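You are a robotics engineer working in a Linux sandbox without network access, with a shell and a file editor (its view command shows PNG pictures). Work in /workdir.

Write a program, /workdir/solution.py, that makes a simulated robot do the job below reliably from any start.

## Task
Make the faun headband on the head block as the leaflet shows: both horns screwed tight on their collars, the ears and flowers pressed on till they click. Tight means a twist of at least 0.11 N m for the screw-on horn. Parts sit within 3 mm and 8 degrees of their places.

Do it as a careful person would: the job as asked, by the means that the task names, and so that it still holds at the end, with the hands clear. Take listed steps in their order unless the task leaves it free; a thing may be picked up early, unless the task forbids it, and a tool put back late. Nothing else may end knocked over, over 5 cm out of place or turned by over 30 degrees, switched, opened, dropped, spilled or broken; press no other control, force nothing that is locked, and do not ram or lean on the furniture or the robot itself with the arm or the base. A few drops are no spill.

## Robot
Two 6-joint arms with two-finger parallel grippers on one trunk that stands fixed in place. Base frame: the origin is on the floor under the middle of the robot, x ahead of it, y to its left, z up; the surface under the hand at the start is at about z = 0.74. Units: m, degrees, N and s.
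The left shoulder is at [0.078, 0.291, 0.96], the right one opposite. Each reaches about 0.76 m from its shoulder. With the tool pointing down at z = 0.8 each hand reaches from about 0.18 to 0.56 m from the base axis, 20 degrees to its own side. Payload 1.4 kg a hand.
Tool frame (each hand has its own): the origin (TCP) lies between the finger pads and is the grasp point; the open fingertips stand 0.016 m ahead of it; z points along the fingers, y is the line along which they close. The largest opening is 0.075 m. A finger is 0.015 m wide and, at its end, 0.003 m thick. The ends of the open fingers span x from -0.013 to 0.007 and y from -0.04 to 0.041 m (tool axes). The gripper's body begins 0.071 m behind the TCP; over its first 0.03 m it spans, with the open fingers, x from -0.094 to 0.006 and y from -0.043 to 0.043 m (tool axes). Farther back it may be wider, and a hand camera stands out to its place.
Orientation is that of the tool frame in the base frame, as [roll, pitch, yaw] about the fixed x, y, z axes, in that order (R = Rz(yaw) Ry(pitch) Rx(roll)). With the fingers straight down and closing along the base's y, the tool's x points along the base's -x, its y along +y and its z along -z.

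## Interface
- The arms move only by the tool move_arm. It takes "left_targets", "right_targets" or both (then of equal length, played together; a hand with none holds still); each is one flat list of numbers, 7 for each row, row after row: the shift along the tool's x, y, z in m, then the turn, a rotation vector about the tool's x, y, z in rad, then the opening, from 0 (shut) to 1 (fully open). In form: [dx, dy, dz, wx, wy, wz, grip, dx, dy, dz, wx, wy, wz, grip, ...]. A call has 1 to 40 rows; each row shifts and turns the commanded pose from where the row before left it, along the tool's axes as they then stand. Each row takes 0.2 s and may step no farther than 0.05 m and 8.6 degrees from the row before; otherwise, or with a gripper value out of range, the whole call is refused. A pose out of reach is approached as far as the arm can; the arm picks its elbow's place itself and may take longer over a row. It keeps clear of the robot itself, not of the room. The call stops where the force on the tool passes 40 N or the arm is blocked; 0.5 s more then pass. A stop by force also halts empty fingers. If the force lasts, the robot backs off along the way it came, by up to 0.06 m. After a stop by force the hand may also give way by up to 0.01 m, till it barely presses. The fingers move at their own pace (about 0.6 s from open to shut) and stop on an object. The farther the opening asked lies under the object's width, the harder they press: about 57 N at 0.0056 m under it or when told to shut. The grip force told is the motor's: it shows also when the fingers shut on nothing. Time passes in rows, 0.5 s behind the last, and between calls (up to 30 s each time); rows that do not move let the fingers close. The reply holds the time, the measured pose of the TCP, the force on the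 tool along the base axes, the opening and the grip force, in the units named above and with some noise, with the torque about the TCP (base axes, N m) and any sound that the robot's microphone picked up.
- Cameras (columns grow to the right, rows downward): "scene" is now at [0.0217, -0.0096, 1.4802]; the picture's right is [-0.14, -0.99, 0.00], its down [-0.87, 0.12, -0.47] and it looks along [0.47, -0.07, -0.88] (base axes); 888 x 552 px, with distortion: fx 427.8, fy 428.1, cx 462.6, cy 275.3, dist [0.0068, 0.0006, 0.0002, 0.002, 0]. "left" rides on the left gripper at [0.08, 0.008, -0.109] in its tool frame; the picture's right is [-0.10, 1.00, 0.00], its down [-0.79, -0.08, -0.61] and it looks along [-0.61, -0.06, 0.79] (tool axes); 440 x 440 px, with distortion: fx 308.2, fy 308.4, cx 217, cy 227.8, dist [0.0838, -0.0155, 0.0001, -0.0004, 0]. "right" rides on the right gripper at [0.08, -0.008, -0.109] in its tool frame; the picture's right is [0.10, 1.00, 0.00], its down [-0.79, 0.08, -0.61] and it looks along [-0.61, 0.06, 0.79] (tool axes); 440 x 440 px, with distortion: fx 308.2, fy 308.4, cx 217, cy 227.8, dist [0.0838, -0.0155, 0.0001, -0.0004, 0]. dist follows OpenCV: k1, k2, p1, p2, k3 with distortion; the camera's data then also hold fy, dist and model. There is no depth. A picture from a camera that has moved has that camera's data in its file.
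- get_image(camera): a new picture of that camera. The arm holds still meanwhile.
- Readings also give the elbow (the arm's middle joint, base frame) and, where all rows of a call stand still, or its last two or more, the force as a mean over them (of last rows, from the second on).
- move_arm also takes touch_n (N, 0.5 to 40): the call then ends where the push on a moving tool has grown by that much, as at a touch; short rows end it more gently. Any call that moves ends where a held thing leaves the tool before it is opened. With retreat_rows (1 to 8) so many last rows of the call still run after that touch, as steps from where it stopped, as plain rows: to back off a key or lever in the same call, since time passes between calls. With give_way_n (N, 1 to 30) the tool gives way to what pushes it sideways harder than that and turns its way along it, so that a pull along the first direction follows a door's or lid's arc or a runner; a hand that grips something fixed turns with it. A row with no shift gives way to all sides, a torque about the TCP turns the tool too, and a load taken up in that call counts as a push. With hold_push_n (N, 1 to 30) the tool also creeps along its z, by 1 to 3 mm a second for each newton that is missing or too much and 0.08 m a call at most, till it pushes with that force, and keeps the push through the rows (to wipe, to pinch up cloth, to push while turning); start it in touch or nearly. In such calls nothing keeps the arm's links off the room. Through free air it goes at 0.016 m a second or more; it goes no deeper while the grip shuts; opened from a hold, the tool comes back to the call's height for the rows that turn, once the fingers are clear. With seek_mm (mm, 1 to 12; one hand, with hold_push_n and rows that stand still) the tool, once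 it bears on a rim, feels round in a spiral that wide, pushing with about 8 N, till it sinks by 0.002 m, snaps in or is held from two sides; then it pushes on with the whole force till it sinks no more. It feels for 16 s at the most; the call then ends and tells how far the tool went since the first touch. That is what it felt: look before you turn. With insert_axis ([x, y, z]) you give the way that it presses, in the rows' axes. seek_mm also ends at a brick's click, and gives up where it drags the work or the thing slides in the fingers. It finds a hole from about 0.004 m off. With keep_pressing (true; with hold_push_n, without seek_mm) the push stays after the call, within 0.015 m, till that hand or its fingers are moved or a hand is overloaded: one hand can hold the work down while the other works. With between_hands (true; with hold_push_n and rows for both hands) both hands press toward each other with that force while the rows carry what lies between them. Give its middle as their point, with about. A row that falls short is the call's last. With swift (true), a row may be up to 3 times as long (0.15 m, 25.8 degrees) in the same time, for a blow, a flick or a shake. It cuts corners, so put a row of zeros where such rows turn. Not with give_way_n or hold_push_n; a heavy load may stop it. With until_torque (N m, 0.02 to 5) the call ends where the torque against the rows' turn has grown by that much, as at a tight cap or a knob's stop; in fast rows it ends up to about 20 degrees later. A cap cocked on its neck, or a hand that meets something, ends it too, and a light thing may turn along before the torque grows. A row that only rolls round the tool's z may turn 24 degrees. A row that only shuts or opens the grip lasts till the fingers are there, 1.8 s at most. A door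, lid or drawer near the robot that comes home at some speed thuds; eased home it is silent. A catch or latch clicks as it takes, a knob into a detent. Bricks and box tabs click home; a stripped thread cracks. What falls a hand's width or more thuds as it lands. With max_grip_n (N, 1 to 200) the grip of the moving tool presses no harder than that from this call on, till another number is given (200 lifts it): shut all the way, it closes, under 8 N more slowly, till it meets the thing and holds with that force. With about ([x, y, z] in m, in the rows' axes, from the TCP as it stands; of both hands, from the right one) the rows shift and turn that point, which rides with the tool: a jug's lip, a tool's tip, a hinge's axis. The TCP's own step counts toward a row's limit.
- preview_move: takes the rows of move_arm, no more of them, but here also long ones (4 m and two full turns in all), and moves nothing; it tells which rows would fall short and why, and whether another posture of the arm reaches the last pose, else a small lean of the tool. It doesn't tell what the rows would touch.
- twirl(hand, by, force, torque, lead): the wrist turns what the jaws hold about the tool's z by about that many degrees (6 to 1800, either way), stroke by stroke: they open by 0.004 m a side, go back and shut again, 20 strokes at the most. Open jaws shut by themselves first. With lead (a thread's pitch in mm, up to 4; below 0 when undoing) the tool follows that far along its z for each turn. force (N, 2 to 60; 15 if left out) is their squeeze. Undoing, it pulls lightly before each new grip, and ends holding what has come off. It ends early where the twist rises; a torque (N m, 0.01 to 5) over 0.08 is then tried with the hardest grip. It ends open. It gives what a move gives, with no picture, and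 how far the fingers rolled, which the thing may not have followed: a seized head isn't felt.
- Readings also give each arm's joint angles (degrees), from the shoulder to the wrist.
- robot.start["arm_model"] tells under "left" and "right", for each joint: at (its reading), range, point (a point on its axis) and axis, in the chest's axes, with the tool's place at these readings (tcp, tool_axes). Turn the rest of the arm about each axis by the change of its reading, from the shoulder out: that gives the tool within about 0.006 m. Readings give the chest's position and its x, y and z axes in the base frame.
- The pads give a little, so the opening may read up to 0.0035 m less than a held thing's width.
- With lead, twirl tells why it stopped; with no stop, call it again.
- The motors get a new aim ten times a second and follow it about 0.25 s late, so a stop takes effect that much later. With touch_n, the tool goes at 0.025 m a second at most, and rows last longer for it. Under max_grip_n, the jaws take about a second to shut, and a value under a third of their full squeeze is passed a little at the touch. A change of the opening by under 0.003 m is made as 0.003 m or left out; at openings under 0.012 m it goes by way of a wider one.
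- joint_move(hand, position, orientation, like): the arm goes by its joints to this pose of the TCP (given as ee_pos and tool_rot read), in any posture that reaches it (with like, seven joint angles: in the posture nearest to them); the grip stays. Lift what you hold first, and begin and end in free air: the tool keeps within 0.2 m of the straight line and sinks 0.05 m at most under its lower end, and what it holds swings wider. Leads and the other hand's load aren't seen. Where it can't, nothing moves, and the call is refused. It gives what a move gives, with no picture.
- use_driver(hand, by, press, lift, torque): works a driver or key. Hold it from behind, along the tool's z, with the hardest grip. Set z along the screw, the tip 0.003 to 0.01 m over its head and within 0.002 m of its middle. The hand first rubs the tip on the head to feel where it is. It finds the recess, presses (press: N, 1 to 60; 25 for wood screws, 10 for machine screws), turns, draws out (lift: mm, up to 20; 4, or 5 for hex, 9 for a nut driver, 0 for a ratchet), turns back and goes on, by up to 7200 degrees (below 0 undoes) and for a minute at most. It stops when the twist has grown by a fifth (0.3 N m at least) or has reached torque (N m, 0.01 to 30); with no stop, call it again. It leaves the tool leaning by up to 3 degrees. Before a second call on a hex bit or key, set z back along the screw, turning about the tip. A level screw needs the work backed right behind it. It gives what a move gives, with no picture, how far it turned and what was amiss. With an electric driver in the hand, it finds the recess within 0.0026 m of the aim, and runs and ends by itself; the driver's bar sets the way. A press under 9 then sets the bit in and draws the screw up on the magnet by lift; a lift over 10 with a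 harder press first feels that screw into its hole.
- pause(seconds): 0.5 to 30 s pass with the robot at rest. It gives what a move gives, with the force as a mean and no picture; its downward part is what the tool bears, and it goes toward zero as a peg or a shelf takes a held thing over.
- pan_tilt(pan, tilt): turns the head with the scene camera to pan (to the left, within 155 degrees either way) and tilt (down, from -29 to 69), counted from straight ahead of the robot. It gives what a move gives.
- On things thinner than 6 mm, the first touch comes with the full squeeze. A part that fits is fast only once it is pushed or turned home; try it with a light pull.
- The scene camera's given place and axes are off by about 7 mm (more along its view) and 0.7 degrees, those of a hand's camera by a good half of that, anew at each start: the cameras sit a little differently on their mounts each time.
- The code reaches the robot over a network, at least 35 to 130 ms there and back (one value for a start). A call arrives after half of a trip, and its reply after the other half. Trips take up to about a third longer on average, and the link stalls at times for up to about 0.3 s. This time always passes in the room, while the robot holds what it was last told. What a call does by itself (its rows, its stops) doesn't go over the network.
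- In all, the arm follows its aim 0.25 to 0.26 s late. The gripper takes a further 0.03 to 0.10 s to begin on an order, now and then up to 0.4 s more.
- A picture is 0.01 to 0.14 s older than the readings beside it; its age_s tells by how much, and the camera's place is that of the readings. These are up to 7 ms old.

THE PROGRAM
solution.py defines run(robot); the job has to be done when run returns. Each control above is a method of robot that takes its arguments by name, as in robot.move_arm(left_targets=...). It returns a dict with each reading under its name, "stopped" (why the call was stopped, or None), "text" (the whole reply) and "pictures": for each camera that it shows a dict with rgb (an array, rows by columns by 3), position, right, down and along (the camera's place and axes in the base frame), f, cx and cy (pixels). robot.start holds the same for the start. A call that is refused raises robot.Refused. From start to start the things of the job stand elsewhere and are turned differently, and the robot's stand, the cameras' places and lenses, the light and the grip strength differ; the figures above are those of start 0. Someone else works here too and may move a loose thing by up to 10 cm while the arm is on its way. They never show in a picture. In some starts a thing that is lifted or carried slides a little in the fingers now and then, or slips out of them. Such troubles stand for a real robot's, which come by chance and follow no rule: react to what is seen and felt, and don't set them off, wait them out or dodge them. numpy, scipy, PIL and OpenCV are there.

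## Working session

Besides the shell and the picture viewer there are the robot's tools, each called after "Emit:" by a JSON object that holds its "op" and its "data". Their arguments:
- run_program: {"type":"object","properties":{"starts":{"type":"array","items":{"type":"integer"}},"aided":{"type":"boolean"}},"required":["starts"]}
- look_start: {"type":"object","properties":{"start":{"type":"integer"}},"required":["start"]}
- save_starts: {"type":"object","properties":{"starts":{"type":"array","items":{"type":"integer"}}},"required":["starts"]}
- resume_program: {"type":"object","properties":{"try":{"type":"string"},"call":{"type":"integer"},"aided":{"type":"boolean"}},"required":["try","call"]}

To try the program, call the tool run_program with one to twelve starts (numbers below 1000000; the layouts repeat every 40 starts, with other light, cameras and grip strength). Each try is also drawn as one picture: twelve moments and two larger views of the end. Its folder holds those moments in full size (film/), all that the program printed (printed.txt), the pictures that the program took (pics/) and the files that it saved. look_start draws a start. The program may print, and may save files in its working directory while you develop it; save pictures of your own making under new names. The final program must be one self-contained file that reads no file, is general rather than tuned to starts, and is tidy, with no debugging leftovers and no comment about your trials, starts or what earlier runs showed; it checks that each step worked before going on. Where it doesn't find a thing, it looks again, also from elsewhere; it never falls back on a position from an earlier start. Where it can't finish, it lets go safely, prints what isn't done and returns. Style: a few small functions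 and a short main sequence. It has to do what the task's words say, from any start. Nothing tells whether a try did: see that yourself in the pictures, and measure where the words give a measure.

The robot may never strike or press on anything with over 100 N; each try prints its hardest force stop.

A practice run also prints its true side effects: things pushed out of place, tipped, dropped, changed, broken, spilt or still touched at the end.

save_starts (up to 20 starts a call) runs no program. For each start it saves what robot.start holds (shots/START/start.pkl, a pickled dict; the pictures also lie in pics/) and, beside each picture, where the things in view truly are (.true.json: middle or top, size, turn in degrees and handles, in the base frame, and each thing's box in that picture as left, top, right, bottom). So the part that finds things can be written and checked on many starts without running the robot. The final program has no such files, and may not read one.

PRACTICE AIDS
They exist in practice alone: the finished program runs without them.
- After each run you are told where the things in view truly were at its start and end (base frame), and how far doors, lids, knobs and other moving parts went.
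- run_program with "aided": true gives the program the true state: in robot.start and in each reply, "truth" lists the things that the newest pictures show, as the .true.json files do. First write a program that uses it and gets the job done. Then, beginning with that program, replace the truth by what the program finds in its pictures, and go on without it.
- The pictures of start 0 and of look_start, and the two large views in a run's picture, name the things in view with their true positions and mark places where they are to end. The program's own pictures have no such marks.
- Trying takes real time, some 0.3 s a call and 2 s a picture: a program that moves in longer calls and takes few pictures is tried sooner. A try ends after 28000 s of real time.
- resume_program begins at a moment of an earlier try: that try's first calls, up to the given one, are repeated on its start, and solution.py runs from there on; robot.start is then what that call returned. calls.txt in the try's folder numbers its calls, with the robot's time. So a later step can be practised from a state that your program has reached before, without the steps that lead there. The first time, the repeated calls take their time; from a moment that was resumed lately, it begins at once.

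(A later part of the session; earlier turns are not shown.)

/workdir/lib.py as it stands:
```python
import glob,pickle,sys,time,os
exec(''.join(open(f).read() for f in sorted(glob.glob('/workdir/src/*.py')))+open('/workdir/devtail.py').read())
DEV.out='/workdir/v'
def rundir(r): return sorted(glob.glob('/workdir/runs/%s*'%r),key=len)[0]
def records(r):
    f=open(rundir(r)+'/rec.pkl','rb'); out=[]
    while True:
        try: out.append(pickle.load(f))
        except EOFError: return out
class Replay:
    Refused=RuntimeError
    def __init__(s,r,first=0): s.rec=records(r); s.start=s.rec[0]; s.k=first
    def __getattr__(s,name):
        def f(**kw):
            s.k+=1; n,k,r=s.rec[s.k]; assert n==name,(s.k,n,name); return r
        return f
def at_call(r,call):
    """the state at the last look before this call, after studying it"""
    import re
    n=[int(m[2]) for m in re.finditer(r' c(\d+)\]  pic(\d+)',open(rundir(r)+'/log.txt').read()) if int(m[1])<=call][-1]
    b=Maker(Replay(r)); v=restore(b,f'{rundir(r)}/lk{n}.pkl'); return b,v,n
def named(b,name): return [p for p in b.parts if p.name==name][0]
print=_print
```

```bash
cd /workdir && cat src/08_parts.py src/09_space.py src/11_plan.py
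```

```text
# ---------------------------------------------------------------- the parts and how they may be held

LIFT, BACK, SPARE = 25, 30, 11
NEVER = np.inf
Grasps = namedtuple('Grasps', 'tools widths risks fitting')


def pinches(at, closings, width, risk=0.0, fitting=0.0):
    """Tool poses in a part's frame that pinch it at a point, coming from all sides, with the cost of using them."""
    found = []
    for y in unit(closings):
        z = unit(np.cross(y, np.cross(y, Z if abs(y[2]) < 0.99 else X)))
        for degrees in range(0, 360, 15):
            T = pose(np.c_[np.cross(y, z), y, z], at) @ turn(Y, degrees) @ shift(-PAD)
            found.append((T, width, risk, fitting))
    return found


def touches(at):
    """Tool poses that rest the lowest corner of the shut fingertips on a point."""
    tips = box((-4.9, -2.4, 12.6), (7.1, 2.4, 12.6))
    for yaw, tilt, roll in itertools.product(range(0, 360, 15), (15, 30, 45, 55), range(-90, 91, 30)):
        T = downward(yaw, tilt, roll)
        corners = apply(T, tips)
        yield shift(at - corners[corners[:, 2] < corners[:, 2].min() + 0.5].mean(0)) @ T, 0, tilt / 10, 0


def all_round(step):
    return spin(2, np.radians(range(0, 360, step)))[..., 0]


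class Kind:
    """What parts of one sort share. `downs` are the directions that may face the table, the usual ones first."""

    def __init__(self, shape, downs, grasps, turns=False, squeeze=30, steady=1, proud=0.0, top=None):
        self.shape, self.downs, self.steady, self.blunders = shape, unit(downs), steady, []
        self.turns, self.squeeze, self.proud, self.top = turns, squeeze, proud, top
        self.grasps = self.unhindered(grasps)

    def unhindered(self, grasps):
        """The grasps in whose way the part itself does not stand."""
        grasps, tree = Grasps(*map(np.array, zip(*grasps))), cKDTree(self.shape.skin)
        for back, spare, least in ((0, 3, -1), (15, SPARE, 1.5), (BACK, SPARE, 1.5)):
            balls = apply(grasps.tools, hand_balls(grasps.widths + spare * (grasps.widths > 0)) - back * Z)
            free = (tree.query(balls, distance_upper_bound=50)[0] - HAND_BALLS[:, 3]).min(1) > least
            grasps = Grasps(*(column[free] for column in grasps))
        return grasps

    @cached_property
    def askew(self):
        """Slanted and shallow grasps, for a part that lies awkwardly."""
        skews = [(shift(PAD - back * Z) @ from_twist([*np.radians([x, 0, z]), 0, 0, 0]) @ shift(-PAD), (x * x + z * z) / 100 + back / 2)
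                 for x, z in lattice((26, 26), 13) for back in (0, 3.5) if np.hypot(x, z) < 30]
        return self.unhindered((tool @ skew, width, risk + more, 0) for tool, width, risk, _ in zip(*self.grasps) for skew, more in skews)

    @cached_property
    def crowding(self):
        """For each two grasps, the cost of two hands using them at once."""
        balls, radii = np.float32(apply(self.grasps.tools, hand_balls(self.grasps.widths + SPARE / 2))), np.float32(HAND_BALLS[:, 3])
        pads, palms = apply(self.grasps.tools, PAD), apply(self.grasps.tools, PALM)
        opposed = np.tril((distances(pads, pads) > 8) & (distances(palms, palms) > 160))
        gaps, squares = np.zeros((len(balls), len(balls))), (balls ** 2).sum(-1)
        for k, own in enumerate(balls):
            facing = np.flatnonzero(opposed[k])
            far = np.sqrt((squares[facing, :, None] + squares[k] - 2 * balls[facing] @ own.T).clip(0))
            gaps[k, facing] = gaps[facing, k] = ((far - radii).min(2) - radii).min(1)
        return np.where(gaps > 2, 16 / gaps.clip(2), NEVER)

    def resembles(self, other):
        return self.top == other.top if self.top else self is other

    def blunders_near(self, T):
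        """How often a closer look has shown no such part at this place."""
        return sum(np.linalg.norm(apply(T, self.shape.centre) - at) < 15 for at in self.blunders)

    def lying(self, down, at, step=15):
        """Poses in which the part rests with its middle over a point of a surface."""
        T = pose(Rotation.align_vectors([-Z], [down])[0].as_matrix()) @ shift(-self.shape.centre)
        T = shift(-Z * apply(T, self.shape.points)[:, 2].min()) @ T
        yaws = [0] if self.turns and abs(down[2]) > 0.99 else range(0, 360, step)
        return [shift(at) @ turn(Z, yaw) @ T for yaw in yaws]


def tilted(*degrees):
    return [(np.sin(a), 0, -np.cos(a)) for a in np.radians(degrees)]


def band_kind():
    grasps = [g for at in (STUD, STUD * MIRROR) for g in pinches(at + 10 * Z, all_round(20), 6)]
    return Kind(BAND, tilted(0, 90, -68), grasps, squeeze=57)


def horn_kind():
    waist = all_round(30) @ spin(1, np.radians(22)).T
    grasps = pinches(14 * Z, all_round(15), 32) + pinches((6.5, 0, 40), waist, 25, 3, NEVER)
    return Kind(HORN, [-Z, *(all_round(45) + 0.18 * Z)], grasps, proud=THREAD)


def ear_kind(side):
    middle, across = apply(LEAF, 25 * Z) * (1, side, 1), LEAF[:3, 1] * (1, side, 1)
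    grasps = pinches(11 * Z, [X, -X], 17) + pinches(middle, [X, -X], 11, 1, 4)
    for high in (0, 2 * X, -2 * X, 4 * X, -4 * X):
        risk = np.linalg.norm(high) ** 2 / 5
        grasps += pinches(high + middle, [across, -across], 37, risk, 4)
        grasps += pinches(high + 11 * Z - side * 1.5 * Y, [Z, -Z], 22, risk / 2, NEVER)
    return Kind(ear_shape(side), [(x, 0.12 * side, 0) for x in (-1, 1)], grasps, steady=2, proud=4.5, top=22.1)


def flower_kind(colour, bloom, heart=None):
    grasps = pinches(19 * Z, all_round(15), 27) + pinches(4 * Z, all_round(30), 13, 1, NEVER)
    return Kind(flower_shape(bloom, colour, heart), tilted(0, 63, 90, 137, 180), grasps, turns=True, proud=4.7, top=bloom[-1][1])


class Part(Frame):
    """A part, and its seat in the frame of what it is fitted to.

    `stem` is the height of the pin that it goes on, `found` tells how surely it has been made out,
    `down` is the side that it was found lying on, and `tried` lists tool poses that are better not used again.
    """

    def __init__(self, host, noun, kind, seat, stem):
        super().__init__(host.belief, None, np.eye(4), spread(0, 0), kind.shape)
        self.host, self.noun, self.kind, self.seat, self.stem = host, noun, kind, shift(seat), stem
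        self.found, self.down, self.done, self.tried = 0, -Z, False, []

    @property
    def name(self):
        return ('', 'left ', 'right ')[int(np.sign(self.seat[1, 3]))] + self.noun

    @property
    def offset(self):
        return inverse(self.host.pose @ self.seat) @ self.pose

    @property
    def on_pin(self):
        axis, at = self.offset[:3, 2:].T
        return np.linalg.norm(at[:2]) < 2.5 and at[2] < (self.stem + self.kind.proud) / 2 and angle(axis, Z) < 8

    def overlaps(self, shape, T):
        mine, its = apply(self.pose, [self.shape.centre, *self.shape.centres]), apply(T, [shape.centre, *shape.centres])
        return distances(mine, its).min() < 11

    def slide(self, times=1):
        """Allows for the part having slid between the fingers."""
        self.loosen(times * np.array([2, 6, 2]), times * np.array([2, 0.5, 2]), apply(inverse(self.state), PAD))


def kit(head):
    """The parts in the order of the leaflet."""
    rim = [g for risk, z in enumerate((7.5, 9, 10.5)) for g in pinches(z * Z, all_round(15), 40, risk ** 2)]
    collar, horn = Kind(COLLAR, tilted(0, 22), rim, turns=True), horn_kind()
    pink, daisy = flower_kind('pink', ROSE), flower_kind('white', DAISY, 'gold')
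    band, steps = Part(head, 'headband', band_kind(), REST * Z, 30), []
    for noun, kinds, seat, stem in [('collar', [collar] * 2, STUD, 18.8), ('horn', [horn] * 2, STUD + COLLAR_THICK * Z, 9.4),
                                    ('ear', [ear_kind(1), ear_kind(-1)], EAR_PEG, 11),
                                    ('pink rose', [pink] * 2, VINE[2], 8.2), ('daisy', [daisy] * 2, VINE[1], 8.2)]:
        steps += [(noun, kinds[0], seat, stem), (noun, kinds[1], seat * MIRROR, stem)]
    steps += [('sunflower', flower_kind('yellow', DAISY, 'root'), CROWN, 8.2),
              ('red rose', flower_kind('red', ROSE), VINE[0], 8.2)]
    return [band] + [Part(band, *step) for step in steps]


# ---------------------------------------------------------------- keeping clear

def finger_balls():
    """Balls that fill the finger on the tool's +y side: centre, radius and the side that it opens to."""
    for z, pitch in ((11, 4), (7, 4), (3, 5), (-2, 5), (-8, 6), (-15, 8), (-24, 10), (-35, 14), (-49, 18), (-65, 20)):
        far, inner, outer = (np.interp(z, FINGER[:, 0], column) for column in FINGER.T[1:])
        half = (outer - inner) / 2
        for x in np.linspace(far + half * 0.6, 7 - half * 0.6, int((7 - far - half) / pitch) + 2):
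            yield x, inner + half, z, half * 1.2 + 0.2, 1


HAND_BALLS = np.array([*finger_balls(), *(np.array([*finger_balls()]) * (1, -1, 1, 1, -1)),
                       *[(x, y, -77, 24, 0) for x in (-78, -44, -8) for y in (-32, 0, 32)],
                       (-44, 0, -110, 42, 0), (-44, 0, -145, 46, 0), (-44, 0, -180, 48, 0),
                       (15, 0, -120, 20, 0), (48, 0, -120, 20, 0), (86, 0, -120, 30, 0)])


def hand_balls(opening):
    return HAND_BALLS[:, :3] + np.multiply.outer(opening, HAND_BALLS[:, 4:] * Y / 2)


def downward(yaw, tilt, roll=0):
    """The tool pointing down, tilted forward, turned about the vertical, and rolled about the fingers."""
    return turn(Z, yaw) @ turn(Y, 180 - tilt) @ turn(Z, roll)


class Space:
    """Tells how far an arm and what it carries stay from the table, the things on it and what stands around it."""

    def __init__(self, board, solids):
        boxes = STAND, NEIGHBOURS, LEAFLET
        self.to_board, self.boxes = inverse(board), [(shape.points, inverse(T)) for shape, T in solids if shape in boxes]
        skins = [apply(T, (PEGS if shape is BOARD else shape).skin) for shape, T in solids if shape not in boxes]
        self.tree = cKDTree(np.vstack(skins))

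    def gap(self, centres, radii, enough, skim):
        x, y, z = np.moveaxis(apply(self.to_board, centres), -1, 0)
        off_board = np.maximum(abs(x) - BOARD_HALF[0], abs(y) - BOARD_HALF[1])
        table = np.minimum(z + BOARD_THICK, np.hypot(z.clip(0), off_board.clip(0))) - radii
        far = np.linalg.norm(centres[..., :2], axis=-1) - MAST
        for corners, T in self.boxes:
            at = apply(T, centres)
            far = np.minimum(far, np.linalg.norm(at - at.clip(corners[0], corners[-1]), axis=-1) - 3)
        gaps = np.minimum(table * np.where(radii < 5, skim, 1), far - radii).min(-1).clip(None, enough)
        open_ = gaps > -3
        for low, high in ((-9, 5), (5, 25), (25, 60)):
            some = (radii > low) & (radii <= high)
            if some.any() and open_.any():
                far = self.tree.query(centres[open_][:, some], distance_upper_bound=radii[some].max() + enough)[0]
                gaps[open_] = np.minimum(gaps[open_], (far - radii[some]).min(-1))
                open_ = gaps > -3
        return gaps

    def clearance(self, arm, q, opening, carried=np.zeros((0, 3)), enough=8.0, skim=1):
        """For each posture the least gap, up to `enough`. The fingertips' gap to the table counts `skim` times."""
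        tools, joints, _ = chain(arm.base, q)
        limbs = [joints[:, k] + (joints[:, k + 1] - joints[:, k]) * share for k, share in
                 ((1, 0.5), (1, 0.75), (2, 0), (2, 0.25), (2, 0.5), (2, 0.75), (3, 0), (4, 0), (4, 0.8))]
        centres = np.concatenate([apply(tools, hand_balls(opening)), np.stack(limbs, 1), apply(tools, carried)], 1)
        gaps = self.gap(centres, np.r_[HAND_BALLS[:, 3], [50] * len(limbs), [0] * len(carried)], enough, skim)
        near = (gaps > 0) & (tools[:, 0, 3] < 330)
        gaps[near] = np.minimum(gaps[near], arm.room(q[near], np.broadcast_to(opening, len(q))[near]))
        return gaps

    def route(self, arm, goal, carried):
        """Postures that lead to the goal: straight if that is clear, else over points drawn higher and higher up."""
        dice, ends = np.random.default_rng(0), np.array([arm.q, goal])
        slack = self.clearance(arm, ends, arm.opening, carried, 25)
        for care, boldness in itertools.product((1, 0.3, 0), np.linspace(0, 1, 100) ** 0.7):
            lifts, bends, inward = dice.integers(2, size=3)
            lifted = [shift(lifts * boldness * dice.normal(130 * Z, (35, 35, 60))) @ T for T in chain(arm.base, ends)[0]]
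            middle = posture(arm.base, np.array(lifted))
            middle += (middle[::-1] - middle) * dice.uniform(0, 0.4 * inward, (2, 1))
            middle += np.radians(bends * boldness * dice.normal((0, -28, 0, 0, 0, 0), (12, 10, 18, 18, 12, 12), (2, 6)))
            corners = np.vstack([ends[0], middle.clip(LIMITS[:, 0] + 0.12, LIMITS[:, 1] - 0.12), ends[1]])
            path = np.vstack([np.linspace(a, b, int(np.degrees(abs(b - a)) @ (4, 4, 3, 2, 2, 1) / 12) + 2)[1:]
                              for a, b in zip(corners, corners[1:])])
            tips = apply(chain(arm.base, np.vstack([ends, path]))[0], HAND_BALLS[[0, -1, -4], :3])
            from_ends = np.linalg.norm(tips[2:, None] - tips[:2], axis=-1).min(-1)
            wanted = np.minimum((slack - 1.5 + 0.15 * care * from_ends).min(1), 6 + 16 * care)
            if (self.clearance(arm, path, arm.opening, carried, 25) >= wanted).all():
                return path
        raise Trouble(f'the {arm.name} arm finds no clear way')


# ---------------------------------------------------------------- choosing grasps

Leg = namedtuple('Leg', 'arm grasp end where')


def apart(tools, tool):
    """How far the hand has to move between tool poses."""
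    corners = box((-60, -40, -60), (20, 40, 0))
    return np.linalg.norm(apply(tools, corners) - apply(tool, corners), axis=-1).mean(-1)


class Planner:
    """Finds the cheapest chain of grasps that takes a part to its seat, by way of the table or the other hand."""

    def __init__(self, bench, part, grasps=None):
        self.bench, self.part, self.grasps = bench, part, grasps or part.kind.grasps
        self.space = bench.space(part, *bench.arms)

    def costs(self, T, rise=LIFT, extra=0.0, space=None):
        """For each arm and grasp, the cost of taking or leaving the part at a pose."""
        tools = T @ self.grasps.tools
        costs = np.zeros((2, 1)) + self.grasps.risks + extra
        for tool in self.part.tried:
            costs += (6 - apart(tools, tool) / 15).clip(0)
        for arm, cost in zip(self.bench.arms, costs):
            slack, gaps = np.full(len(cost), 90.0), np.full(len(cost), 7.0)
            stops = [(np.eye(4), shift(-back * Z)) for back in (0, 12, BACK)] + [(shift(rise * Z), np.eye(4))]
            for up, back in stops:
                left = np.flatnonzero(cost < NEVER)
                q = posture(arm.base, up @ tools[left] @ back)
                slack[left] = np.minimum(slack[left], arm.slack(q))
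                q, left = q[slack[left] > 2], left[slack[left] > 2]
                clear = (space or self.space).clearance(arm, q, self.grasps.widths[left] + SPARE, enough=7, skim=5)
                gaps[left] = np.minimum(gaps[left], clear)
                cost[(gaps < 0.3) | (slack <= 2)] = NEVER
            cost += 8 / (gaps.clip(0) + 0.7) + 150 / slack.clip(2) ** 2
        return costs

    def seats(self):
        """The poses in which the part may be set on, and their costs. A horn needs room for its first turn."""
        part = self.part
        seats = [part.seat @ turn(Z, yaw) for yaw in (range(0, 360, 15) if part.kind.turns or part.shape is HORN else [0])]
        costs = np.array([self.costs(part.host.pose @ seat, part.stem + 15, self.grasps.fitting) for seat in seats])
        if part.shape is HORN:
            costs = np.maximum.reduce([np.roll(costs, k, 0) for k in range(3)])
            costs[1:] += 60
        return seats, costs

    def spots(self):
        """Two free points of the board on either side."""
        for side in (1, -1):
            spots = apply(self.bench.board.pose, [(x, y * side, 0) for x in range(-100, 41, 20) for y in range(140, 381, 20)])
            free = self.space.tree.query(spots)[0].clip(None, min(self.part.shape.radius, 70) + 15)
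            inward = np.linalg.norm(spots[:, :2] - (370, 150 * side), axis=1)
            for _ in range(2):
                spot = spots[(free - inward / 15).argmax()]
                free[np.linalg.norm(spots - spot, axis=1) < 70] = 0
                yield spot

    def rests(self):
        """Poses in which the part may be set down and stays as it is set."""
        part = self.part
        downs = [-Z, part.down] if part.shape is HORN else part.kind.downs[:part.kind.steady]
        for spot, down in itertools.product(self.spots(), downs):
            for T in part.kind.lying(down, spot, 30):
                feet = apply(inverse(self.bench.board.pose) @ T, part.shape.points)
                gap = self.space.tree.query(apply(T, part.shape.skin[::5]), distance_upper_bound=6)[0].min()
                if gap > 6 and (abs(feet[feet[:, 2] < 4, :2]) < BOARD_HALF - 3).all():
                    yield T

    def refuge(self):
        """The lowest pose in which a badly held part can be left on the board."""
        part, arm = self.part, self.part.parent
        turned = GAZES @ part.state
        centres, lowest = apply(turned, part.shape.centre), apply(turned, part.shape.points)[..., 2].min(1)
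        turned[:, :3, 3] -= np.c_[centres[:, :2], lowest]
        places = np.concatenate([shift(spot) @ turned for spot in self.spots()])
        q = posture(arm.base, places @ inverse(part.state))
        free = (arm.slack(q) > 15) & (self.space.clearance(arm, q, arm.opening + SPARE) > 1)
        if not free.any():
            raise Trouble('it cannot be set down')
        return places[free][apply(places[free], part.shape.centre)[:, 2].argmin()]

    def touch(self):
        """The arm and the grasp that suit the part best where it is."""
        costs = self.costs(self.part.pose, 10)
        if costs.min() == NEVER:
            raise Trouble('no hand reaches it')
        a, g = np.unravel_index(costs.argmin(), costs.shape)
        return self.bench.arms[a], self.grasps.tools[g], self.grasps.widths[g]

    def first_grasp(self):
        try:
            arm, g, *_ = self.plan()[0]
        except Trouble:
            if self.part.parent in self.bench.arms:
                raise
            return Planner(self.bench, self.part, self.part.kind.askew).touch()
        return arm, self.grasps.tools[g], self.grasps.widths[g]

    def meetings(self):
        """Poses in the air, over the board, in which the part may pass from hand to hand."""
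        x, y, z = self.bench.board.pose[:3, 3]
        at = np.clip(x, 370, 440), y - np.copysign(130, y), z + 230
        return [pose(R, at - R @ self.part.shape.centre) for R in Rotation.random(250, random_state=0).as_matrix()]

    def regrasps(self, totals, stations):
        """For each station the costs after passing it, and for each grasp the one before."""
        for T, costs, where in stations:
            arrive = totals + costs
            if where == 'table':
                yield arrive.min() + costs + 3, np.broadcast_to(arrive.argmin(), totals.shape), T, where
            for giver, cost in enumerate(arrive if where == 'air' else []):
                held = np.flatnonzero(cost < NEVER)
                if len(held):
                    passed = cost[held, None] + self.part.kind.crowding[held]
                    reached = passed.min(0) + costs + 8
                    reached[giver] = NEVER
                    yield reached, np.tile(held[passed.argmin(0)] + giver * len(cost), (2, 1)), T, where

    def beginnings(self, keep):
        """The costs of the first grasps: the present one if it is kept, else any new one."""
        part, holds = self.part, np.array([self.part.parent is arm for arm in self.bench.arms])
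        if keep:
            grasp = (apart(self.grasps.tools, inverse(part.state)) + abs(self.grasps.widths - part.parent.opening)).argmin()
            self.grasps = self.grasps._replace(tools=self.grasps.tools.copy())
            self.grasps.tools[grasp] = inverse(part.state)
            return np.where(np.outer(holds, np.arange(len(self.grasps.tools)) == grasp), 0, NEVER)
        if holds.any():
            return self.costs(part.pose, 0, np.where(holds, NEVER, 0)[:, None], self.bench.space(part, part.parent.other))
        return self.costs(part.pose)

    def plan(self, keep=False):
        """The legs of the best way."""
        arms, totals, (seats, endings) = self.bench.arms, self.beginnings(keep), self.seats()
        ways, best, stations = np.full(totals.shape, None), (NEVER, []), None
        for count in range(4):
            seat, a, g = np.unravel_index((totals + endings).argmin(), endings.shape)
            if totals[a, g] + endings[seat, a, g] < best[0]:
                best = totals[a, g] + endings[seat, a, g], [*(ways[a, g] or []), Leg(arms[a], g, seats[seat], 'seat')]
            if best[0] < endings.min() + 10 + 8 * count or count == 3:
                break
            stations = stations or [*[(T, self.costs(T), 'table') for T in self.rests()],
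                                    *[(T, self.costs(T, 0), 'air') for T in self.meetings() if self.part.shape is not COLLAR]]
            before = ways.copy()
            for reached, source, T, where in list(self.regrasps(totals, stations)):
                for a, g in np.argwhere(reached < totals):
                    came = np.unravel_index(source[a, g], totals.shape)
                    ways[a, g] = [*(before[came] or []), Leg(arms[came[0]], came[1], T, where)]
                totals = np.minimum(totals, reached)
        if not best[1]:
            raise Trouble('no grasp takes it to its seat')
        return best[1]
```

```bash
cd /workdir && cat fake.py && (timeout 560 python fake.py 2 0 13 > /tmp/fake2.txt 2>&1 & timeout 560 python fake.py 7 0 13 > /tmp/fake7.txt 2>&1; wait); tail -5 /tmp/fake2.txt /tmp/fake7.txt
```

```text
# dry run with an ideal robot and ideal sight: python fake.py start firstpart lastpart
from lib import *
from lib import _print
L=pickle.load(open('layouts.pkl','rb')); s=int(sys.argv[1]); DEV.out=f'/workdir/v/fake{s}'; os.makedirs(DEV.out,exist_ok=True)
class Fake:
    Refused=RuntimeError
    def __init__(f): f.start=records('022')[0]; f.t=0; f.w={'left':75,'right':75}; f.n=0
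    def reply(f):
        r=dict(stopped=None,text='heard: click' if DEV.pushing else '',t=f.t); DEV.t=f.t; DEV.calls+=1
        for a in b.arms:
            q=posture(a.base,f.T[a.name]); fl=-a.sign
            r[a.name+'_joint angles']=np.insert(np.degrees(q)*(fl,1,1,1,fl,fl)+(0,0,0,0,90,0),2,0); r[a.name+'_ee_pos']=chain(a.base,q)[0][:3,3]/1000; r[a.name+'_width']=f.w[a.name]/1000; r[a.name+'_finger_force']=r[a.name+'_ft_force']=0
        DEV.last=r; return r
    def joint_move(f,**k): return f.reply()
    def move_arm(f,**k):
        for a in b.arms:
            for row in np.reshape(k.get(a.name+'_targets',[]),(-1,7)):
                f.T[a.name]=f.T[a.name]@from_twist([*row[3:6],*row[:3]*1000]); f.t+=.2
                f.w[a.name]=row[6]*75 if row[6]>0 else min(f.w[a.name],f.width.get(a.name,0))
        f.t+=.7; return f.reply()
LAG*=0; STIFFNESS*=100
f=Fake(); b=Maker(f); d=L[s]; b.board.state=d['board']; b.leaflet.state=d['leaflet']; f.width={}
for a in b.arms: a.read=np.radians([55*a.sign,0,90,75,0,0]); a.correct(0*a.state,np.zeros(42)); a.aim=a.pose
f.T={a.name:a.pose for a in b.arms}; first,last=int(sys.argv[2]),int(sys.argv[3])
for p,(fo,T,seat) in zip(b.parts,d['parts']): p.seat=seat; p.down=-T[2,:3]; p.found,p.parent,p.state=fo,b.board,T
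nouns=[p.noun for p in b.parts]; b.parts.sort(key=lambda p:(nouns.index(p.noun),-p.seat[1,3]))
for p in b.parts[:first]: p.found,p.parent,p.state,p.done=1,p.host,p.seat,True
class V:
    def __init__(v,c): v.eye=c.pose[:3,3]; f.t+=2; f.n+=1; say(' look',c.name)
    def shows(v,t): return True
Bench.look=lambda s,c:V(c)
def insp(s,p): s.peer(p.centre,[s.peer(p.centre,subject=p).eye],subject=p)
Bench.inspect=insp
def nosearch(s,p): raise Trouble('nowhere')
Bench.search=nosearch
wrap(Maker,'pinch',None,lambda s,a,p,t,w,fo:f.width.update({a.name:w-1}))
wrap(Maker,'poke',None,lambda s,p:f.width.clear())
def _st(s,a,h,t,testing): f.width[a.name]=31; h.state=h.seat
wrap(Maker,'stroke',None,_st)
t0=time.time()
for p in b.parts[first:last+1]:
    t=f.t
    try: b.fit_on(p)
    except Trouble as e: print(s,'FAILED',e); b.clear_away(); p.found,p.parent,p.state,p.done=1,p.host,p.seat,True
    _print(f'{p.noun[:3]}{f.t-t:.0f}',end=' ',flush=True)
if last==12: b.band.state=b.band.state@turn(Y,3); b.straighten(); b.clear_away()
_print('|',s,'t',round(f.t),'looks',f.n,'cpu',round(time.time()-t0))tail: option used in invalid context -- 5
```

```bash
cd /workdir && tail -n 8 /tmp/fake2.txt; tail -n 8 /tmp/fake7.txt
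```

```text
left daisy: nowhere
left daisy: nowhere
left daisy: nowhere
left daisy: nowhere
left daisy: nowhere
left daisy: nowhere
2 FAILED the left daisy could not be fitted
dai10 dai78 sun86 red84 | 2 t 2322 looks 287 cpu 212
hea73 col85 col75 hor656 hor613 ear162 ear212 pin84 pin91 dai86 dai86 sun83 red79 | 7 t 2383 looks 297 cpu 214
```

```bash
cd /workdir && ls runs | tail -n 14; cat lg.sh; grep -n "PRINT" runs/023_start2/log.txt | cut -c1-160 | head -40; grep -n "PRINT" runs/023_start4/log.txt | cut -c1-160 | head -40; grep -n "PRINT" runs/023_start6/log.txt | cut -c1-160 | head -30
```

```text
021_start14
022_start0
023_start0
023_start1
023_start10
023_start11
023_start13
023_start2
023_start3
023_start4
023_start5
023_start6
023_start7
023_start9
# lg.sh run fromcall tocall [pattern to drop]
d=$(ls -d /workdir/runs/$1* | head -1); awk -v a=$2 -v b=$3 '{if(match($0,/ c[0-9]+\]/)) c=substr($0,RSTART+2,RLENGTH-3)+0; if(c>=a&&c<=b) print}' $d/log.txt | grep -vE "${4:-settle}" | tr -s ' ' | cut -c1-${W:-200}
145:[ 396.7 c213] PRINT right collar: it does not go onto its pin ['carry', 'set_on', 'lower']
228:[ 713.7 c345] PRINT FAILED KeyError(np.str_('none')) ['advance', 'screw', 'stroke', 'look', '_look']
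259:[ 831.4 c384] PRINT right horn: the right arm was stopped: stopped in row 7 (right hand): the held thing left the tool; the commanded pose is now the measur
261:[ 836.9 c386] PRINT FAILED KeyError(np.str_('none')) ['advance', 'search', 'look', '_look']
290:[ 943.2 c418] PRINT FAILED KeyError(np.str_('none')) ['advance', 'carry', 'grab', 'check_hold', 'look', '_look']
388:[1423.2 c590] PRINT FAILED KeyError(np.str_('none')) ['advance', 'carry', 'grab', 'pinch', 'look', '_look']
412:[1515.0 c623] PRINT FAILED KeyError(np.str_('none')) ['advance', 'carry', 'set_on', 'lower', 'peer', 'look', '_look']
435:[1575.2 c646] PRINT FAILED KeyError(np.str_('none')) ['advance', 'carry', 'set_on', 'lower', 'check_hold', 'look', '_look']
458:[1645.7 c673] PRINT FAILED KeyError(np.str_('none')) ['advance', 'carry', 'set_on', 'lower', 'check_hold', 'look', '_look']
472:[1676.6 c685] PRINT right daisy: it is not where it was ['inspect']
474:[1684.0 c687] PRINT FAILED KeyError(np.str_('none')) ['advance', 'search', 'look', '_look']
497:[1746.9 c709] PRINT FAILED KeyError(np.str_('none')) ['advance', 'carry', 'set_on', 'lower', 'peer', 'look', '_look']
522:[1835.6 c742] PRINT FAILED KeyError(np.str_('none')) ['advance', 'carry', 'set_on', 'lower', 'look_with_both', 'look', '_look']
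209:[ 607.8 c316] PRINT FAILED KeyError(np.str_('none')) ['advance', 'screw', 'stroke', 'look', '_look']
231:[ 688.9 c337] PRINT FAILED KeyError(np.str_('none')) ['advance', 'carry', 'check_hold', 'look', '_look']
267:[ 834.2 c384] PRINT FAILED KeyError(np.str_('none')) ['advance', 'carry', 'peer', 'look', '_look']
302:[1005.0 c436] PRINT FAILED KeyError(np.str_('none')) ['advance', 'carry', 'check_hold', 'look', '_look']
325:[1075.2 c463] PRINT FAILED KeyError(np.str_('none')) ['advance', 'carry', 'set_on', 'lower', 'check_hold', 'look', '_look']
348:[1144.0 c491] PRINT FAILED KeyError(np.str_('none')) ['advance', 'carry', 'set_on', 'lower', 'check_hold', 'look', '_look']
371:[1208.1 c517] PRINT FAILED KeyError(np.str_('none')) ['advance', 'carry', 'set_on', 'lower', 'check_hold', 'look', '_look']
385:[1244.8 c530] PRINT right daisy: it is not where it was ['inspect']
387:[1252.0 c532] PRINT FAILED KeyError(np.str_('none')) ['advance', 'search', 'look', '_look']
405:[1306.9 c549] PRINT sunflower: the fingers missed it ['grab', 'pinch']
409:[1324.4 c555] PRINT sunflower: it is not where it was ['inspect']
411:[1330.5 c557] PRINT FAILED KeyError(np.str_('none')) ['advance', 'search', 'look', '_look']
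433:[1374.6 c575] PRINT FAILED KeyError(np.str_('none')) ['advance', 'carry', 'set_on', 'lower', 'check_hold', 'look', '_look']
154:[ 503.7 c235] PRINT FAILED KeyError(np.str_('none')) ['advance', 'screw', 'stroke', 'look', '_look']
188:[ 622.2 c274] PRINT FAILED KeyError(np.str_('none')) ['advance', 'carry', 'set_on', 'lower', 'check_hold', 'look', '_look']
223:[ 744.9 c317] PRINT FAILED KeyError(np.str_('none')) ['advance', 'carry', 'check_hold', 'look', '_look']
258:[ 888.9 c367] PRINT FAILED KeyError(np.str_('none')) ['advance', 'carry', 'check_hold', 'look', '_look']
281:[ 948.4 c391] PRINT FAILED KeyError(np.str_('none')) ['advance', 'carry', 'set_on', 'lower', 'check_hold', 'look', '_look']
304:[1006.0 c417] PRINT FAILED KeyError(np.str_('none')) ['advance', 'carry', 'set_on', 'lower', 'check_hold', 'look', '_look']
366:[1127.8 c485] PRINT FAILED KeyError(np.str_('none')) ['advance', 'carry', 'set_on', 'is_home', 'look_with_both', 'look', '_look']
377:[1145.4 c489] PRINT FAILED KeyError(np.str_('none')) ['advance', 'search', 'look', '_look']
400:[1225.3 c512] PRINT FAILED KeyError(np.str_('none')) ['advance', 'carry', 'set_on', 'lower', 'peer', 'look', '_look']
423:[1299.8 c540] PRINT FAILED KeyError(np.str_('none')) ['advance', 'carry', 'set_on', 'lower', 'check_hold', 'look', '_look']
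```

```bash
cd /workdir && cat src/06_vision.py src/06x_find.py
```

```text
# ---------------------------------------------------------------- seeing

# Bits of edge. The rows tell how far each moves along its normal for a twist of the thing.
Outline = namedtuple('Outline', 'points pixels normals lengths colours rows')
Tripod = namedtuple('Tripod', 'pose tint')


def sample(image, at):
    flat = np.clip(at, -9, 9999).reshape(len(at), -1, 2).astype(np.float32)
    return cv2.remap(image, flat, None, cv2.INTER_LINEAR).reshape(at.shape[:-1] + image.shape[2:])


def tones_of(rgb):
    r, g, b = cv2.split(np.log(np.float32(rgb) + 8))
    return cv2.merge([(r + g + b) / 3, r - 1.4 * g + 0.4 * b, g - b])


def likeness(tones, colour):
    mean, scatter = np.float32(COLOURS[colour])
    return 1 / (1 + (((tones - mean) / scatter) ** 2).sum(-1) ** 2 / 50)


def contrast_of(tones, ground):
    return np.linalg.norm((tones - ground) / np.float32([0.3, 0.08, 0.16]), axis=-1).clip(0, 1)


def camera_pose(picture):
    axes = Rotation.from_matrix(np.c_[picture['right'], picture['down'], picture['along']]).as_matrix()
    return pose(axes, 1000 * np.asarray(picture['position']))


class View:
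    """One picture, freed of lens distortion. It holds as long as its camera does not move."""

    def __init__(self, picture, camera):
        self.camera, self.shares = camera, {}
        self.f, self.c = np.array([picture['f'], picture.get('fy', picture['f'])]), np.array([picture['cx'], picture['cy']])
        self.size = np.array(picture['rgb'].shape[1::-1])
        K = np.r_[np.c_[np.diag(self.f), self.c], [Z]]
        at = cv2.initUndistortRectifyMap(K, np.array(picture.get('dist', np.zeros(5))), None, K, self.size, cv2.CV_32FC2)[0]
        self.rgb = cv2.remap(np.float32(picture['rgb']), at, None, cv2.INTER_CUBIC, borderMode=cv2.BORDER_REPLICATE).clip(0, 255)
        self.valid = np.float32(((at > 3) & (at < self.size - 4)).all(-1))
        self.tones, self.contrast = tones_of(cv2.GaussianBlur(self.rgb, (0, 0), 0.8)), np.ones_like(self.valid)

    @property
    def eye(self):
        return self.camera.pose[:3, 3]

    def shows(self, thing):
        return self.shares.get(thing, 0) >= 0.5

    def denies(self, thing):
        return self.shares.get(thing, 1) < 0.5

    def project(self, points):
        """Pixel and depth of points."""
        seen = apply(inverse(self.camera.pose), points)
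        return seen[..., :2] / np.maximum(seen[..., 2:], 1) * self.f + self.c, seen[..., 2]

    def rays(self, pixels):
        flat = (pixels - self.c) / self.f
        return np.insert(flat, 2, 1, axis=-1) @ self.camera.pose[:3, :3].T

    def at_height(self, pixels, z):
        rays = self.rays(pixels)
        return self.eye + rays * (z - self.eye[2]) / np.minimum(rays[..., 2:], -1e-3)

    def plane(self, z):
        return self.at_height(np.dstack(np.meshgrid(*map(np.arange, self.size))), z)

    def blobs(self, colours, allowed, size, count):
        """The pixels around which these colours are denser than farther off."""
        like = np.max([likeness(self.tones - self.camera.tint, colour) for colour in colours], axis=0)
        density = np.subtract(*(cv2.GaussianBlur(like * self.contrast * allowed, (0, 0), blur) for blur in (size / 3.5, size / 1.3)))
        for _ in range(count):
            _, peak, _, pixel = cv2.minMaxLoc(density)
            if peak > 0.05:
                cv2.circle(density, pixel, int(1.8 * size), 0, -1)
                yield np.array(pixel, float)

    def paint(self, solids, corner=(0, 0), size=None, scale=1.0):
        """A picture of colour numbers for (shape, pose) pairs; 0 is empty, 255 is 'none'."""
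        image, patches = np.zeros((self.size if size is None else size)[::-1], np.uint8), []
        for shape, T in solids:
            pixels, depth = self.project(apply(T, shape.points))
            pixels, first = np.int32((((pixels - corner + 0.5) * scale - 0.5) * 8).clip(-1e5, 1e5)), 0
            for colour, points in shape.pieces:
                span, first = slice(first, first + len(points)), first + len(points)
                if depth[span].min() > 5:
                    patches.append((depth[span].mean() + 1000 * (colour == 'board'), NUMBER.get(colour, 255), pixels[span]))
        for _, number, pixels in sorted(patches, key=lambda patch: -patch[0]):
            cv2.fillConvexPoly(image, cv2.convexHull(pixels), number, shift=3)
        return image

    def balance(self, solids):
        """Takes the camera's brightness and colour cast from the board."""
        board = (self.paint(solids) == NUMBER['board']) & (self.valid > 0)
        board &= likeness((self.tones - self.camera.tint + COLOURS['board'][0]) / 2, 'board') > 0.5
        for tones, usable in ((slice(1), board), (slice(1, 3), board & (self.rgb.max(-1) < 245))):
            if usable.sum() > 3000:
                self.camera.tint[tones] = (np.median(self.tones[usable], axis=0) - COLOURS['board'][0])[tones]

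    def match(self, shape, poses, shifts, hidden):
        """How well the colours of a shape meet the picture, for each pose moved by each shift."""
        centre = apply(poses[0], shape.centre)
        slides = self.project(centre + shifts)[0] - self.project(centre)[0]
        pixels = self.project(apply(np.array(poses), shape.points))[0].reshape(-1, 2).clip(-20, self.size + 20)
        scale = min(1.0, max(60 / (np.ptp(pixels, axis=0).max() + 1), 0.35))
        corner, slack = pixels.min(0) - 5 / scale, min(int(abs(slides).max() * scale) + 1, 60)
        size = np.int32(np.ptp(pixels, axis=0) * scale) + 11
        grid = corner + (np.dstack(np.meshgrid(*map(np.arange, size + 2 * slack))) - slack + 0.5) / scale - 0.5
        tones, shown = sample(self.tones, grid) - self.camera.tint, sample(self.valid * ~hidden, grid)
        contrast, scores = sample(self.contrast, grid), []
        maps = {colour: (likeness(tones, colour) * contrast - 0.4) * shown for colour in set(shape.colours) - {'none'}}
        for T in poses:
            image = self.paint([(shape, T)], corner, size, scale)
            around = cv2.dilate(image, np.ones((9, 9))) * (cv2.dilate(image, np.ones((3, 3))) == 0)
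            met, total = 0, 0
            for colour, like in maps.items():
                inside, outside = image == NUMBER[colour], around == NUMBER[colour]
                stamp = inside / (inside.sum() + 1) - outside / (outside.sum() + 0.2 * inside.sum() + 1)
                weight = (inside.sum() + 1e-6) ** 0.4
                met, total = met + cv2.matchTemplate(like, np.float32(weight * stamp), cv2.TM_CCORR), total + weight
            scores.append(sample(met, slides * scale + slack) / total)
        return np.array(scores)

    def outline(self, shape, T, others):
        """The bits of edge that should show against another colour."""
        bits = shape.rim(apply(inverse(T), self.eye))
        points = apply(T, shape.middle[bits])
        pixels, depth = self.project(points)
        keep = (depth > 20) & (sample(self.valid, pixels) > 0.9)
        bits, points, pixels, depth = bits[keep], points[keep], pixels[keep], depth[keep]
        run = self.project(points + shape.run[bits] @ T[:3, :3].T)[0] - pixels
        inward = self.project(points + unit(apply(T, shape.centres[shape.piece[bits]]) - points))[0] - pixels
        normals = unit(run)[:, ::-1] * (1, -1)
        normals *= -np.sign((normals * inward).sum(1, keepdims=True))
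        eye, rays = self.eye, self.rays(np.vstack([pixels - 1.2 * normals, pixels + 0.8 * normals, pixels + 2.5 * normals]))
        nearest, met = np.full(len(rays), np.inf), np.full(len(rays), '', 'U8')
        mine = np.zeros(len(rays), bool)
        for solid, place in [(shape, T), *others]:
            far, piece = solid.hit(apply(inverse(place), eye), rays @ place[:3, :3])
            closer = far < nearest
            nearest[closer], met[closer], mine[closer] = far[closer], solid.colours[piece[closer]], place is T
        own, met = shape.colours[shape.piece[bits]], met.reshape(3, -1)
        alike = (met == own) | (mine.reshape(3, -1) & shape.blends)
        keep = (own != 'none') & alike[0] & ~alike[1:].any(0) & (nearest.reshape(3, -1)[2] > depth - 5)
        points, normals, relative = shape.middle[bits[keep]], normals[keep], inverse(self.camera.pose) @ T
        seen, across = apply(relative, points), normals * self.f
        slopes = np.c_[across, -(across * seen[:, :2]).sum(1) / seen[:, 2]] / seen[:, 2:] @ relative[:3, :3]
        return Outline(points, pixels[keep], normals, np.linalg.norm(run[keep], axis=1).clip(0, 6), own[keep],
                       np.c_[np.cross(points, slopes), slopes])

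    def edges(self, outline, reach):
        """The offset of the likeliest edge along each normal, the trust in it, and the share of the outline that is met."""
        steps = np.arange(-int(2 * reach) - 6, int(2 * reach) + 7) / 2
        at = outline.pixels[:, None] + steps[:, None] * outline.normals[:, None]
        rgb = sample(self.rgb, at)
        change = 300 * np.linalg.norm(gaussian_filter1d(rgb, 1.4, axis=1, order=1), axis=2) / (rgb.mean(2).clip(0, 110) + 30)
        tones, like = sample(self.tones, at) - self.camera.tint, np.zeros(change.shape)
        for colour in set(outline.colours):
            like[outline.colours == colour] = likeness(tones[outline.colours == colour], colour)
        here, before, after, steps = change[:, 6:-6], change[:, 5:-7], change[:, 7:-5], steps[6:-6]
        good = ((here >= before) & (here > after) & (here > 3)) * here / (here + 10) * sample(self.valid, at[:, 6:-6])
        good = good * (0.05 + like[:, 2:-10]) * (1.2 - like[:, 11:-1]) * np.exp(-0.85 * (steps / reach) ** 2)
        best = np.arange(len(good)), good.argmax(1)
        fine = (before - after)[best] / np.minimum((before + after - 2 * here)[best], -1e-6) / 4
        offsets, good = np.where(good[best] > 0, steps[best[1]] + fine, 0), good[best]
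        share = np.average((good > 0.1) & (abs(offsets) < 1.2), weights=outline.lengths)
        return offsets, good * outline.lengths / (1 + (4 * offsets / reach) ** 2) / reach, share

    def pull(self, thing, others, start, sigmas):
        """Pulls a thing's outline onto the picture, looking for it within so many standard deviations."""
        belief, reach = thing.belief, None
        step = np.zeros(len(belief.cov))
        while reach is None or reach > 1.5:
            outline, slope = self.outline(thing.shape, thing.pose, others), thing.slope_from(self.camera)
            rows, doubt = outline.rows, slope @ belief.cov @ slope.T
            if outline.lengths.sum() < 25:
                return None
            if reach is None:
                reach = min(sigmas * (1 + np.sqrt(((rows @ doubt) * rows).sum(1).mean())), 16 if sigmas < 4 else 90)
            if reach > 16:
                slides = lattice((reach, reach), 2)
                shifts = slides / self.f * self.project(thing.centre)[1] @ self.camera.pose[:3, :2].T
                offsets = outline.normals @ slides[self.match(thing.shape, [thing.pose], shifts, self.covered(others, thing.centre)).argmax()]
                trust, reach = outline.lengths / outline.lengths.sum(), 12
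            else:
                offsets, trust, share = self.edges(outline, max(reach, 2.5))
                reach *= 0.75
            weight, drive = rows.T @ (rows * trust[:, None]), rows.T @ (trust * offsets)
            flaw = self.flaw(outline.points, inverse(self.camera.pose) @ thing.pose)
            damping = np.linalg.inv(np.eye(6) + weight @ flaw)
            weight = damping @ weight
            step = belief.gain(slope, weight) @ (damping @ drive + weight @ slope @ step)
            belief.correct(start, step)
        surprise = (slope @ step) @ np.linalg.solve(doubt + flaw, slope @ step)
        return share - 0.04 * max(np.sqrt(surprise) - 3, 0), step, slope, weight

    def fit(self, thing, others, least=0.5):
        """Keeps the best fit if that share of the outline is met. Returns the share, or None if the thing is out of sight."""
        belief, start, best = thing.belief, thing.belief.states(), None
        for sigmas in (3, 7, 1.6):
            result = self.pull(thing, others, start, sigmas)
            belief.correct(start, np.zeros(len(belief.cov)))
            if result and (not best or result[0] > best[0] + 0.04):
                best = result
            if not best or best[0] > 0.75:
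                break
        if best and best[0] >= least:
            belief.correct(start, best[1])
            belief.narrow(*best[2:])
        return best and best[0]

    def flaw(self, points, relative):
        """The doubt that stays in any fit, since models and edges are slightly off."""
        middle = points.mean(0)
        ray = apply(relative, middle) @ relative[:3, :3]
        far, size = np.linalg.norm(ray), np.linalg.norm(points.std(0))
        blur = np.hypot(0.12, 0.2 * far / self.f[0])
        doubt = spread(np.degrees(blur / size), blur) + block_diag(np.zeros((3, 3)), np.outer(ray, ray) * (1.5 * blur / size) ** 2)
        return adjoint(shift(middle)) @ doubt @ adjoint(shift(middle)).T

    def covered(self, solids, at):
        """The pixels taken by solids, as far as they may lie in front of a point."""
        far = np.linalg.norm(at - self.eye)
        return self.paint([(shape, T) for shape, T in solids
                           if shape is not BOARD and np.linalg.norm(apply(T, shape.centre) - self.eye) < far]) > 0

    def keep(self, solids):
        """A copy for finding what stands out from the table. It stays true when the camera and these solids move on."""
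        kept, reach = copy.copy(self), np.clip(45 * self.f[0] / (self.eye[2] - TABLE), 1, 100)
        ground = tones_of(cv2.medianBlur(np.uint8(self.rgb), 2 * int(reach) + 1))
        kept.camera, kept.solids = Tripod(self.camera.pose, self.camera.tint.copy()), solids
        kept.contrast = contrast_of(self.tones, ground)
        return kept


# ---------------------------------------------------------------- finding loose things

Find = namedtuple('Find', 'score kind pose')
CONVINCING = 0.2


def footing(shape, T):
    """How high the lowest point of a thing is over the board or the table, and how a twist changes that."""
    points = apply(T, shape.skin)
    heights = points[:, 2] + np.clip(3 * (abs(points[:, :2]) - BOARD_HALF + 3).max(1), 0, BOARD_THICK)
    return heights.min(), np.r_[np.cross(shape.skin[heights.argmin()], T[2, :3]), T[2, :3]]


def ground(board, at):
    """The point of the board or the table under a point."""
    x, y, _ = apply(inverse(board), at)
    return apply(board, (x, y, 0 if (np.abs((x, y)) < BOARD_HALF).all() else -BOARD_THICK))


def leads(view, board, kind):
    """Points of the table where a kind of part may lie."""
    height = board[2, 3] + (70 if kind.shape is BAND else 12)
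    x, y, _ = np.moveaxis(apply(inverse(board), view.plane(height)), -1, 0)
    painted = view.paint(view.solids)
    free = ((painted == 0) | (painted == NUMBER['board'])) & (abs(y + 20) < 495) & (abs(x - 25) < 237)
    table = view.tones[free & (painted == 0)]
    if len(table) > 0.2 * free.sum():
        free = free * contrast_of(view.tones, np.median(table, axis=0))
    size = min(kind.shape.radius, 35) * view.f[0] / (1.2 * (view.eye[2] - board[2, 3]))
    pixels = view.blobs(set(kind.shape.colours) - {'steel', 'green'}, free, size, 14)
    return [ground(board, view.at_height(pixel, height)) for pixel in pixels]


def best(finds, count):
    return sorted(finds, key=lambda find: -find.score)[:count]


def guesses(views, kind, at, reach):
    """For each side that a part may lie on, the poses near a point in which its colours meet the views best."""
    shifts, finds = lattice((reach, reach, 3 * (len(views) > 1)), 1.5) * (1, 1, 3), []
    hidden = [view.covered(view.solids, at) for view in views]
    for down in kind.downs:
        poses = kind.lying(down, at)
        scores = np.mean([view.match(kind.shape, poses, shifts, mask) for view, mask in zip(views, hidden)], axis=0)
        finds += best([Find(row.max(), kind, shift(shifts[row.argmax()]) @ T) for row, T in zip(scores, poses)], 2)
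    return finds


def refine(views, board, find):
    """Pulls the outline of a thing on the table onto all views at once, each of which may be slightly shifted."""
    shape, T, step = find.kind.shape, find.pose, np.zeros(6 + 3 * len(views))
    doubt = adjoint(shift(shape.centre)) @ spread(15, 6) @ adjoint(shift(shape.centre)).T
    stiffness = block_diag(np.linalg.inv(doubt), np.eye(3 * len(views)) / 2)
    for reach in min(shape.radius / 5, 8) * 0.8 ** np.arange(8):
        height, slope = footing(shape, inverse(board) @ T)
        slope = np.r_[slope, 0 * step[6:]]
        weight, drive, shares = stiffness + np.outer(slope, slope), -stiffness @ step - slope * height, []
        places = [shift(aside) @ T for aside in step[6:].reshape(-1, 3)]
        for view, place, own in zip(views, places, np.eye(len(views))):
            outline = view.outline(shape, place, view.solids)
            if outline.lengths.sum() > 15:
                offsets, trust, share = view.edges(outline, max(reach * view.f[0] / np.linalg.norm(view.eye - T[:3, 3]), 2.5))
                rows = np.c_[outline.rows, np.kron(own, outline.rows[:, 3:] @ T[:3, :3].T)]
                weight, drive = weight + rows.T * trust @ rows, drive + rows.T @ (trust * offsets)
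                shares.append(share)
        move = np.linalg.solve(weight, drive)
        step, T = step + move, T @ from_twist(move[:6])
    colours = [view.match(shape, [place], np.zeros((1, 3)), view.covered(view.solids, apply(T, shape.centre)))
               for view, place in zip(views, places)]
    return Find((np.mean(colours) + 0.2 + 0.1 * (T[2, 2] > 0.9)) * min(shares, default=0), find.kind, T)
```

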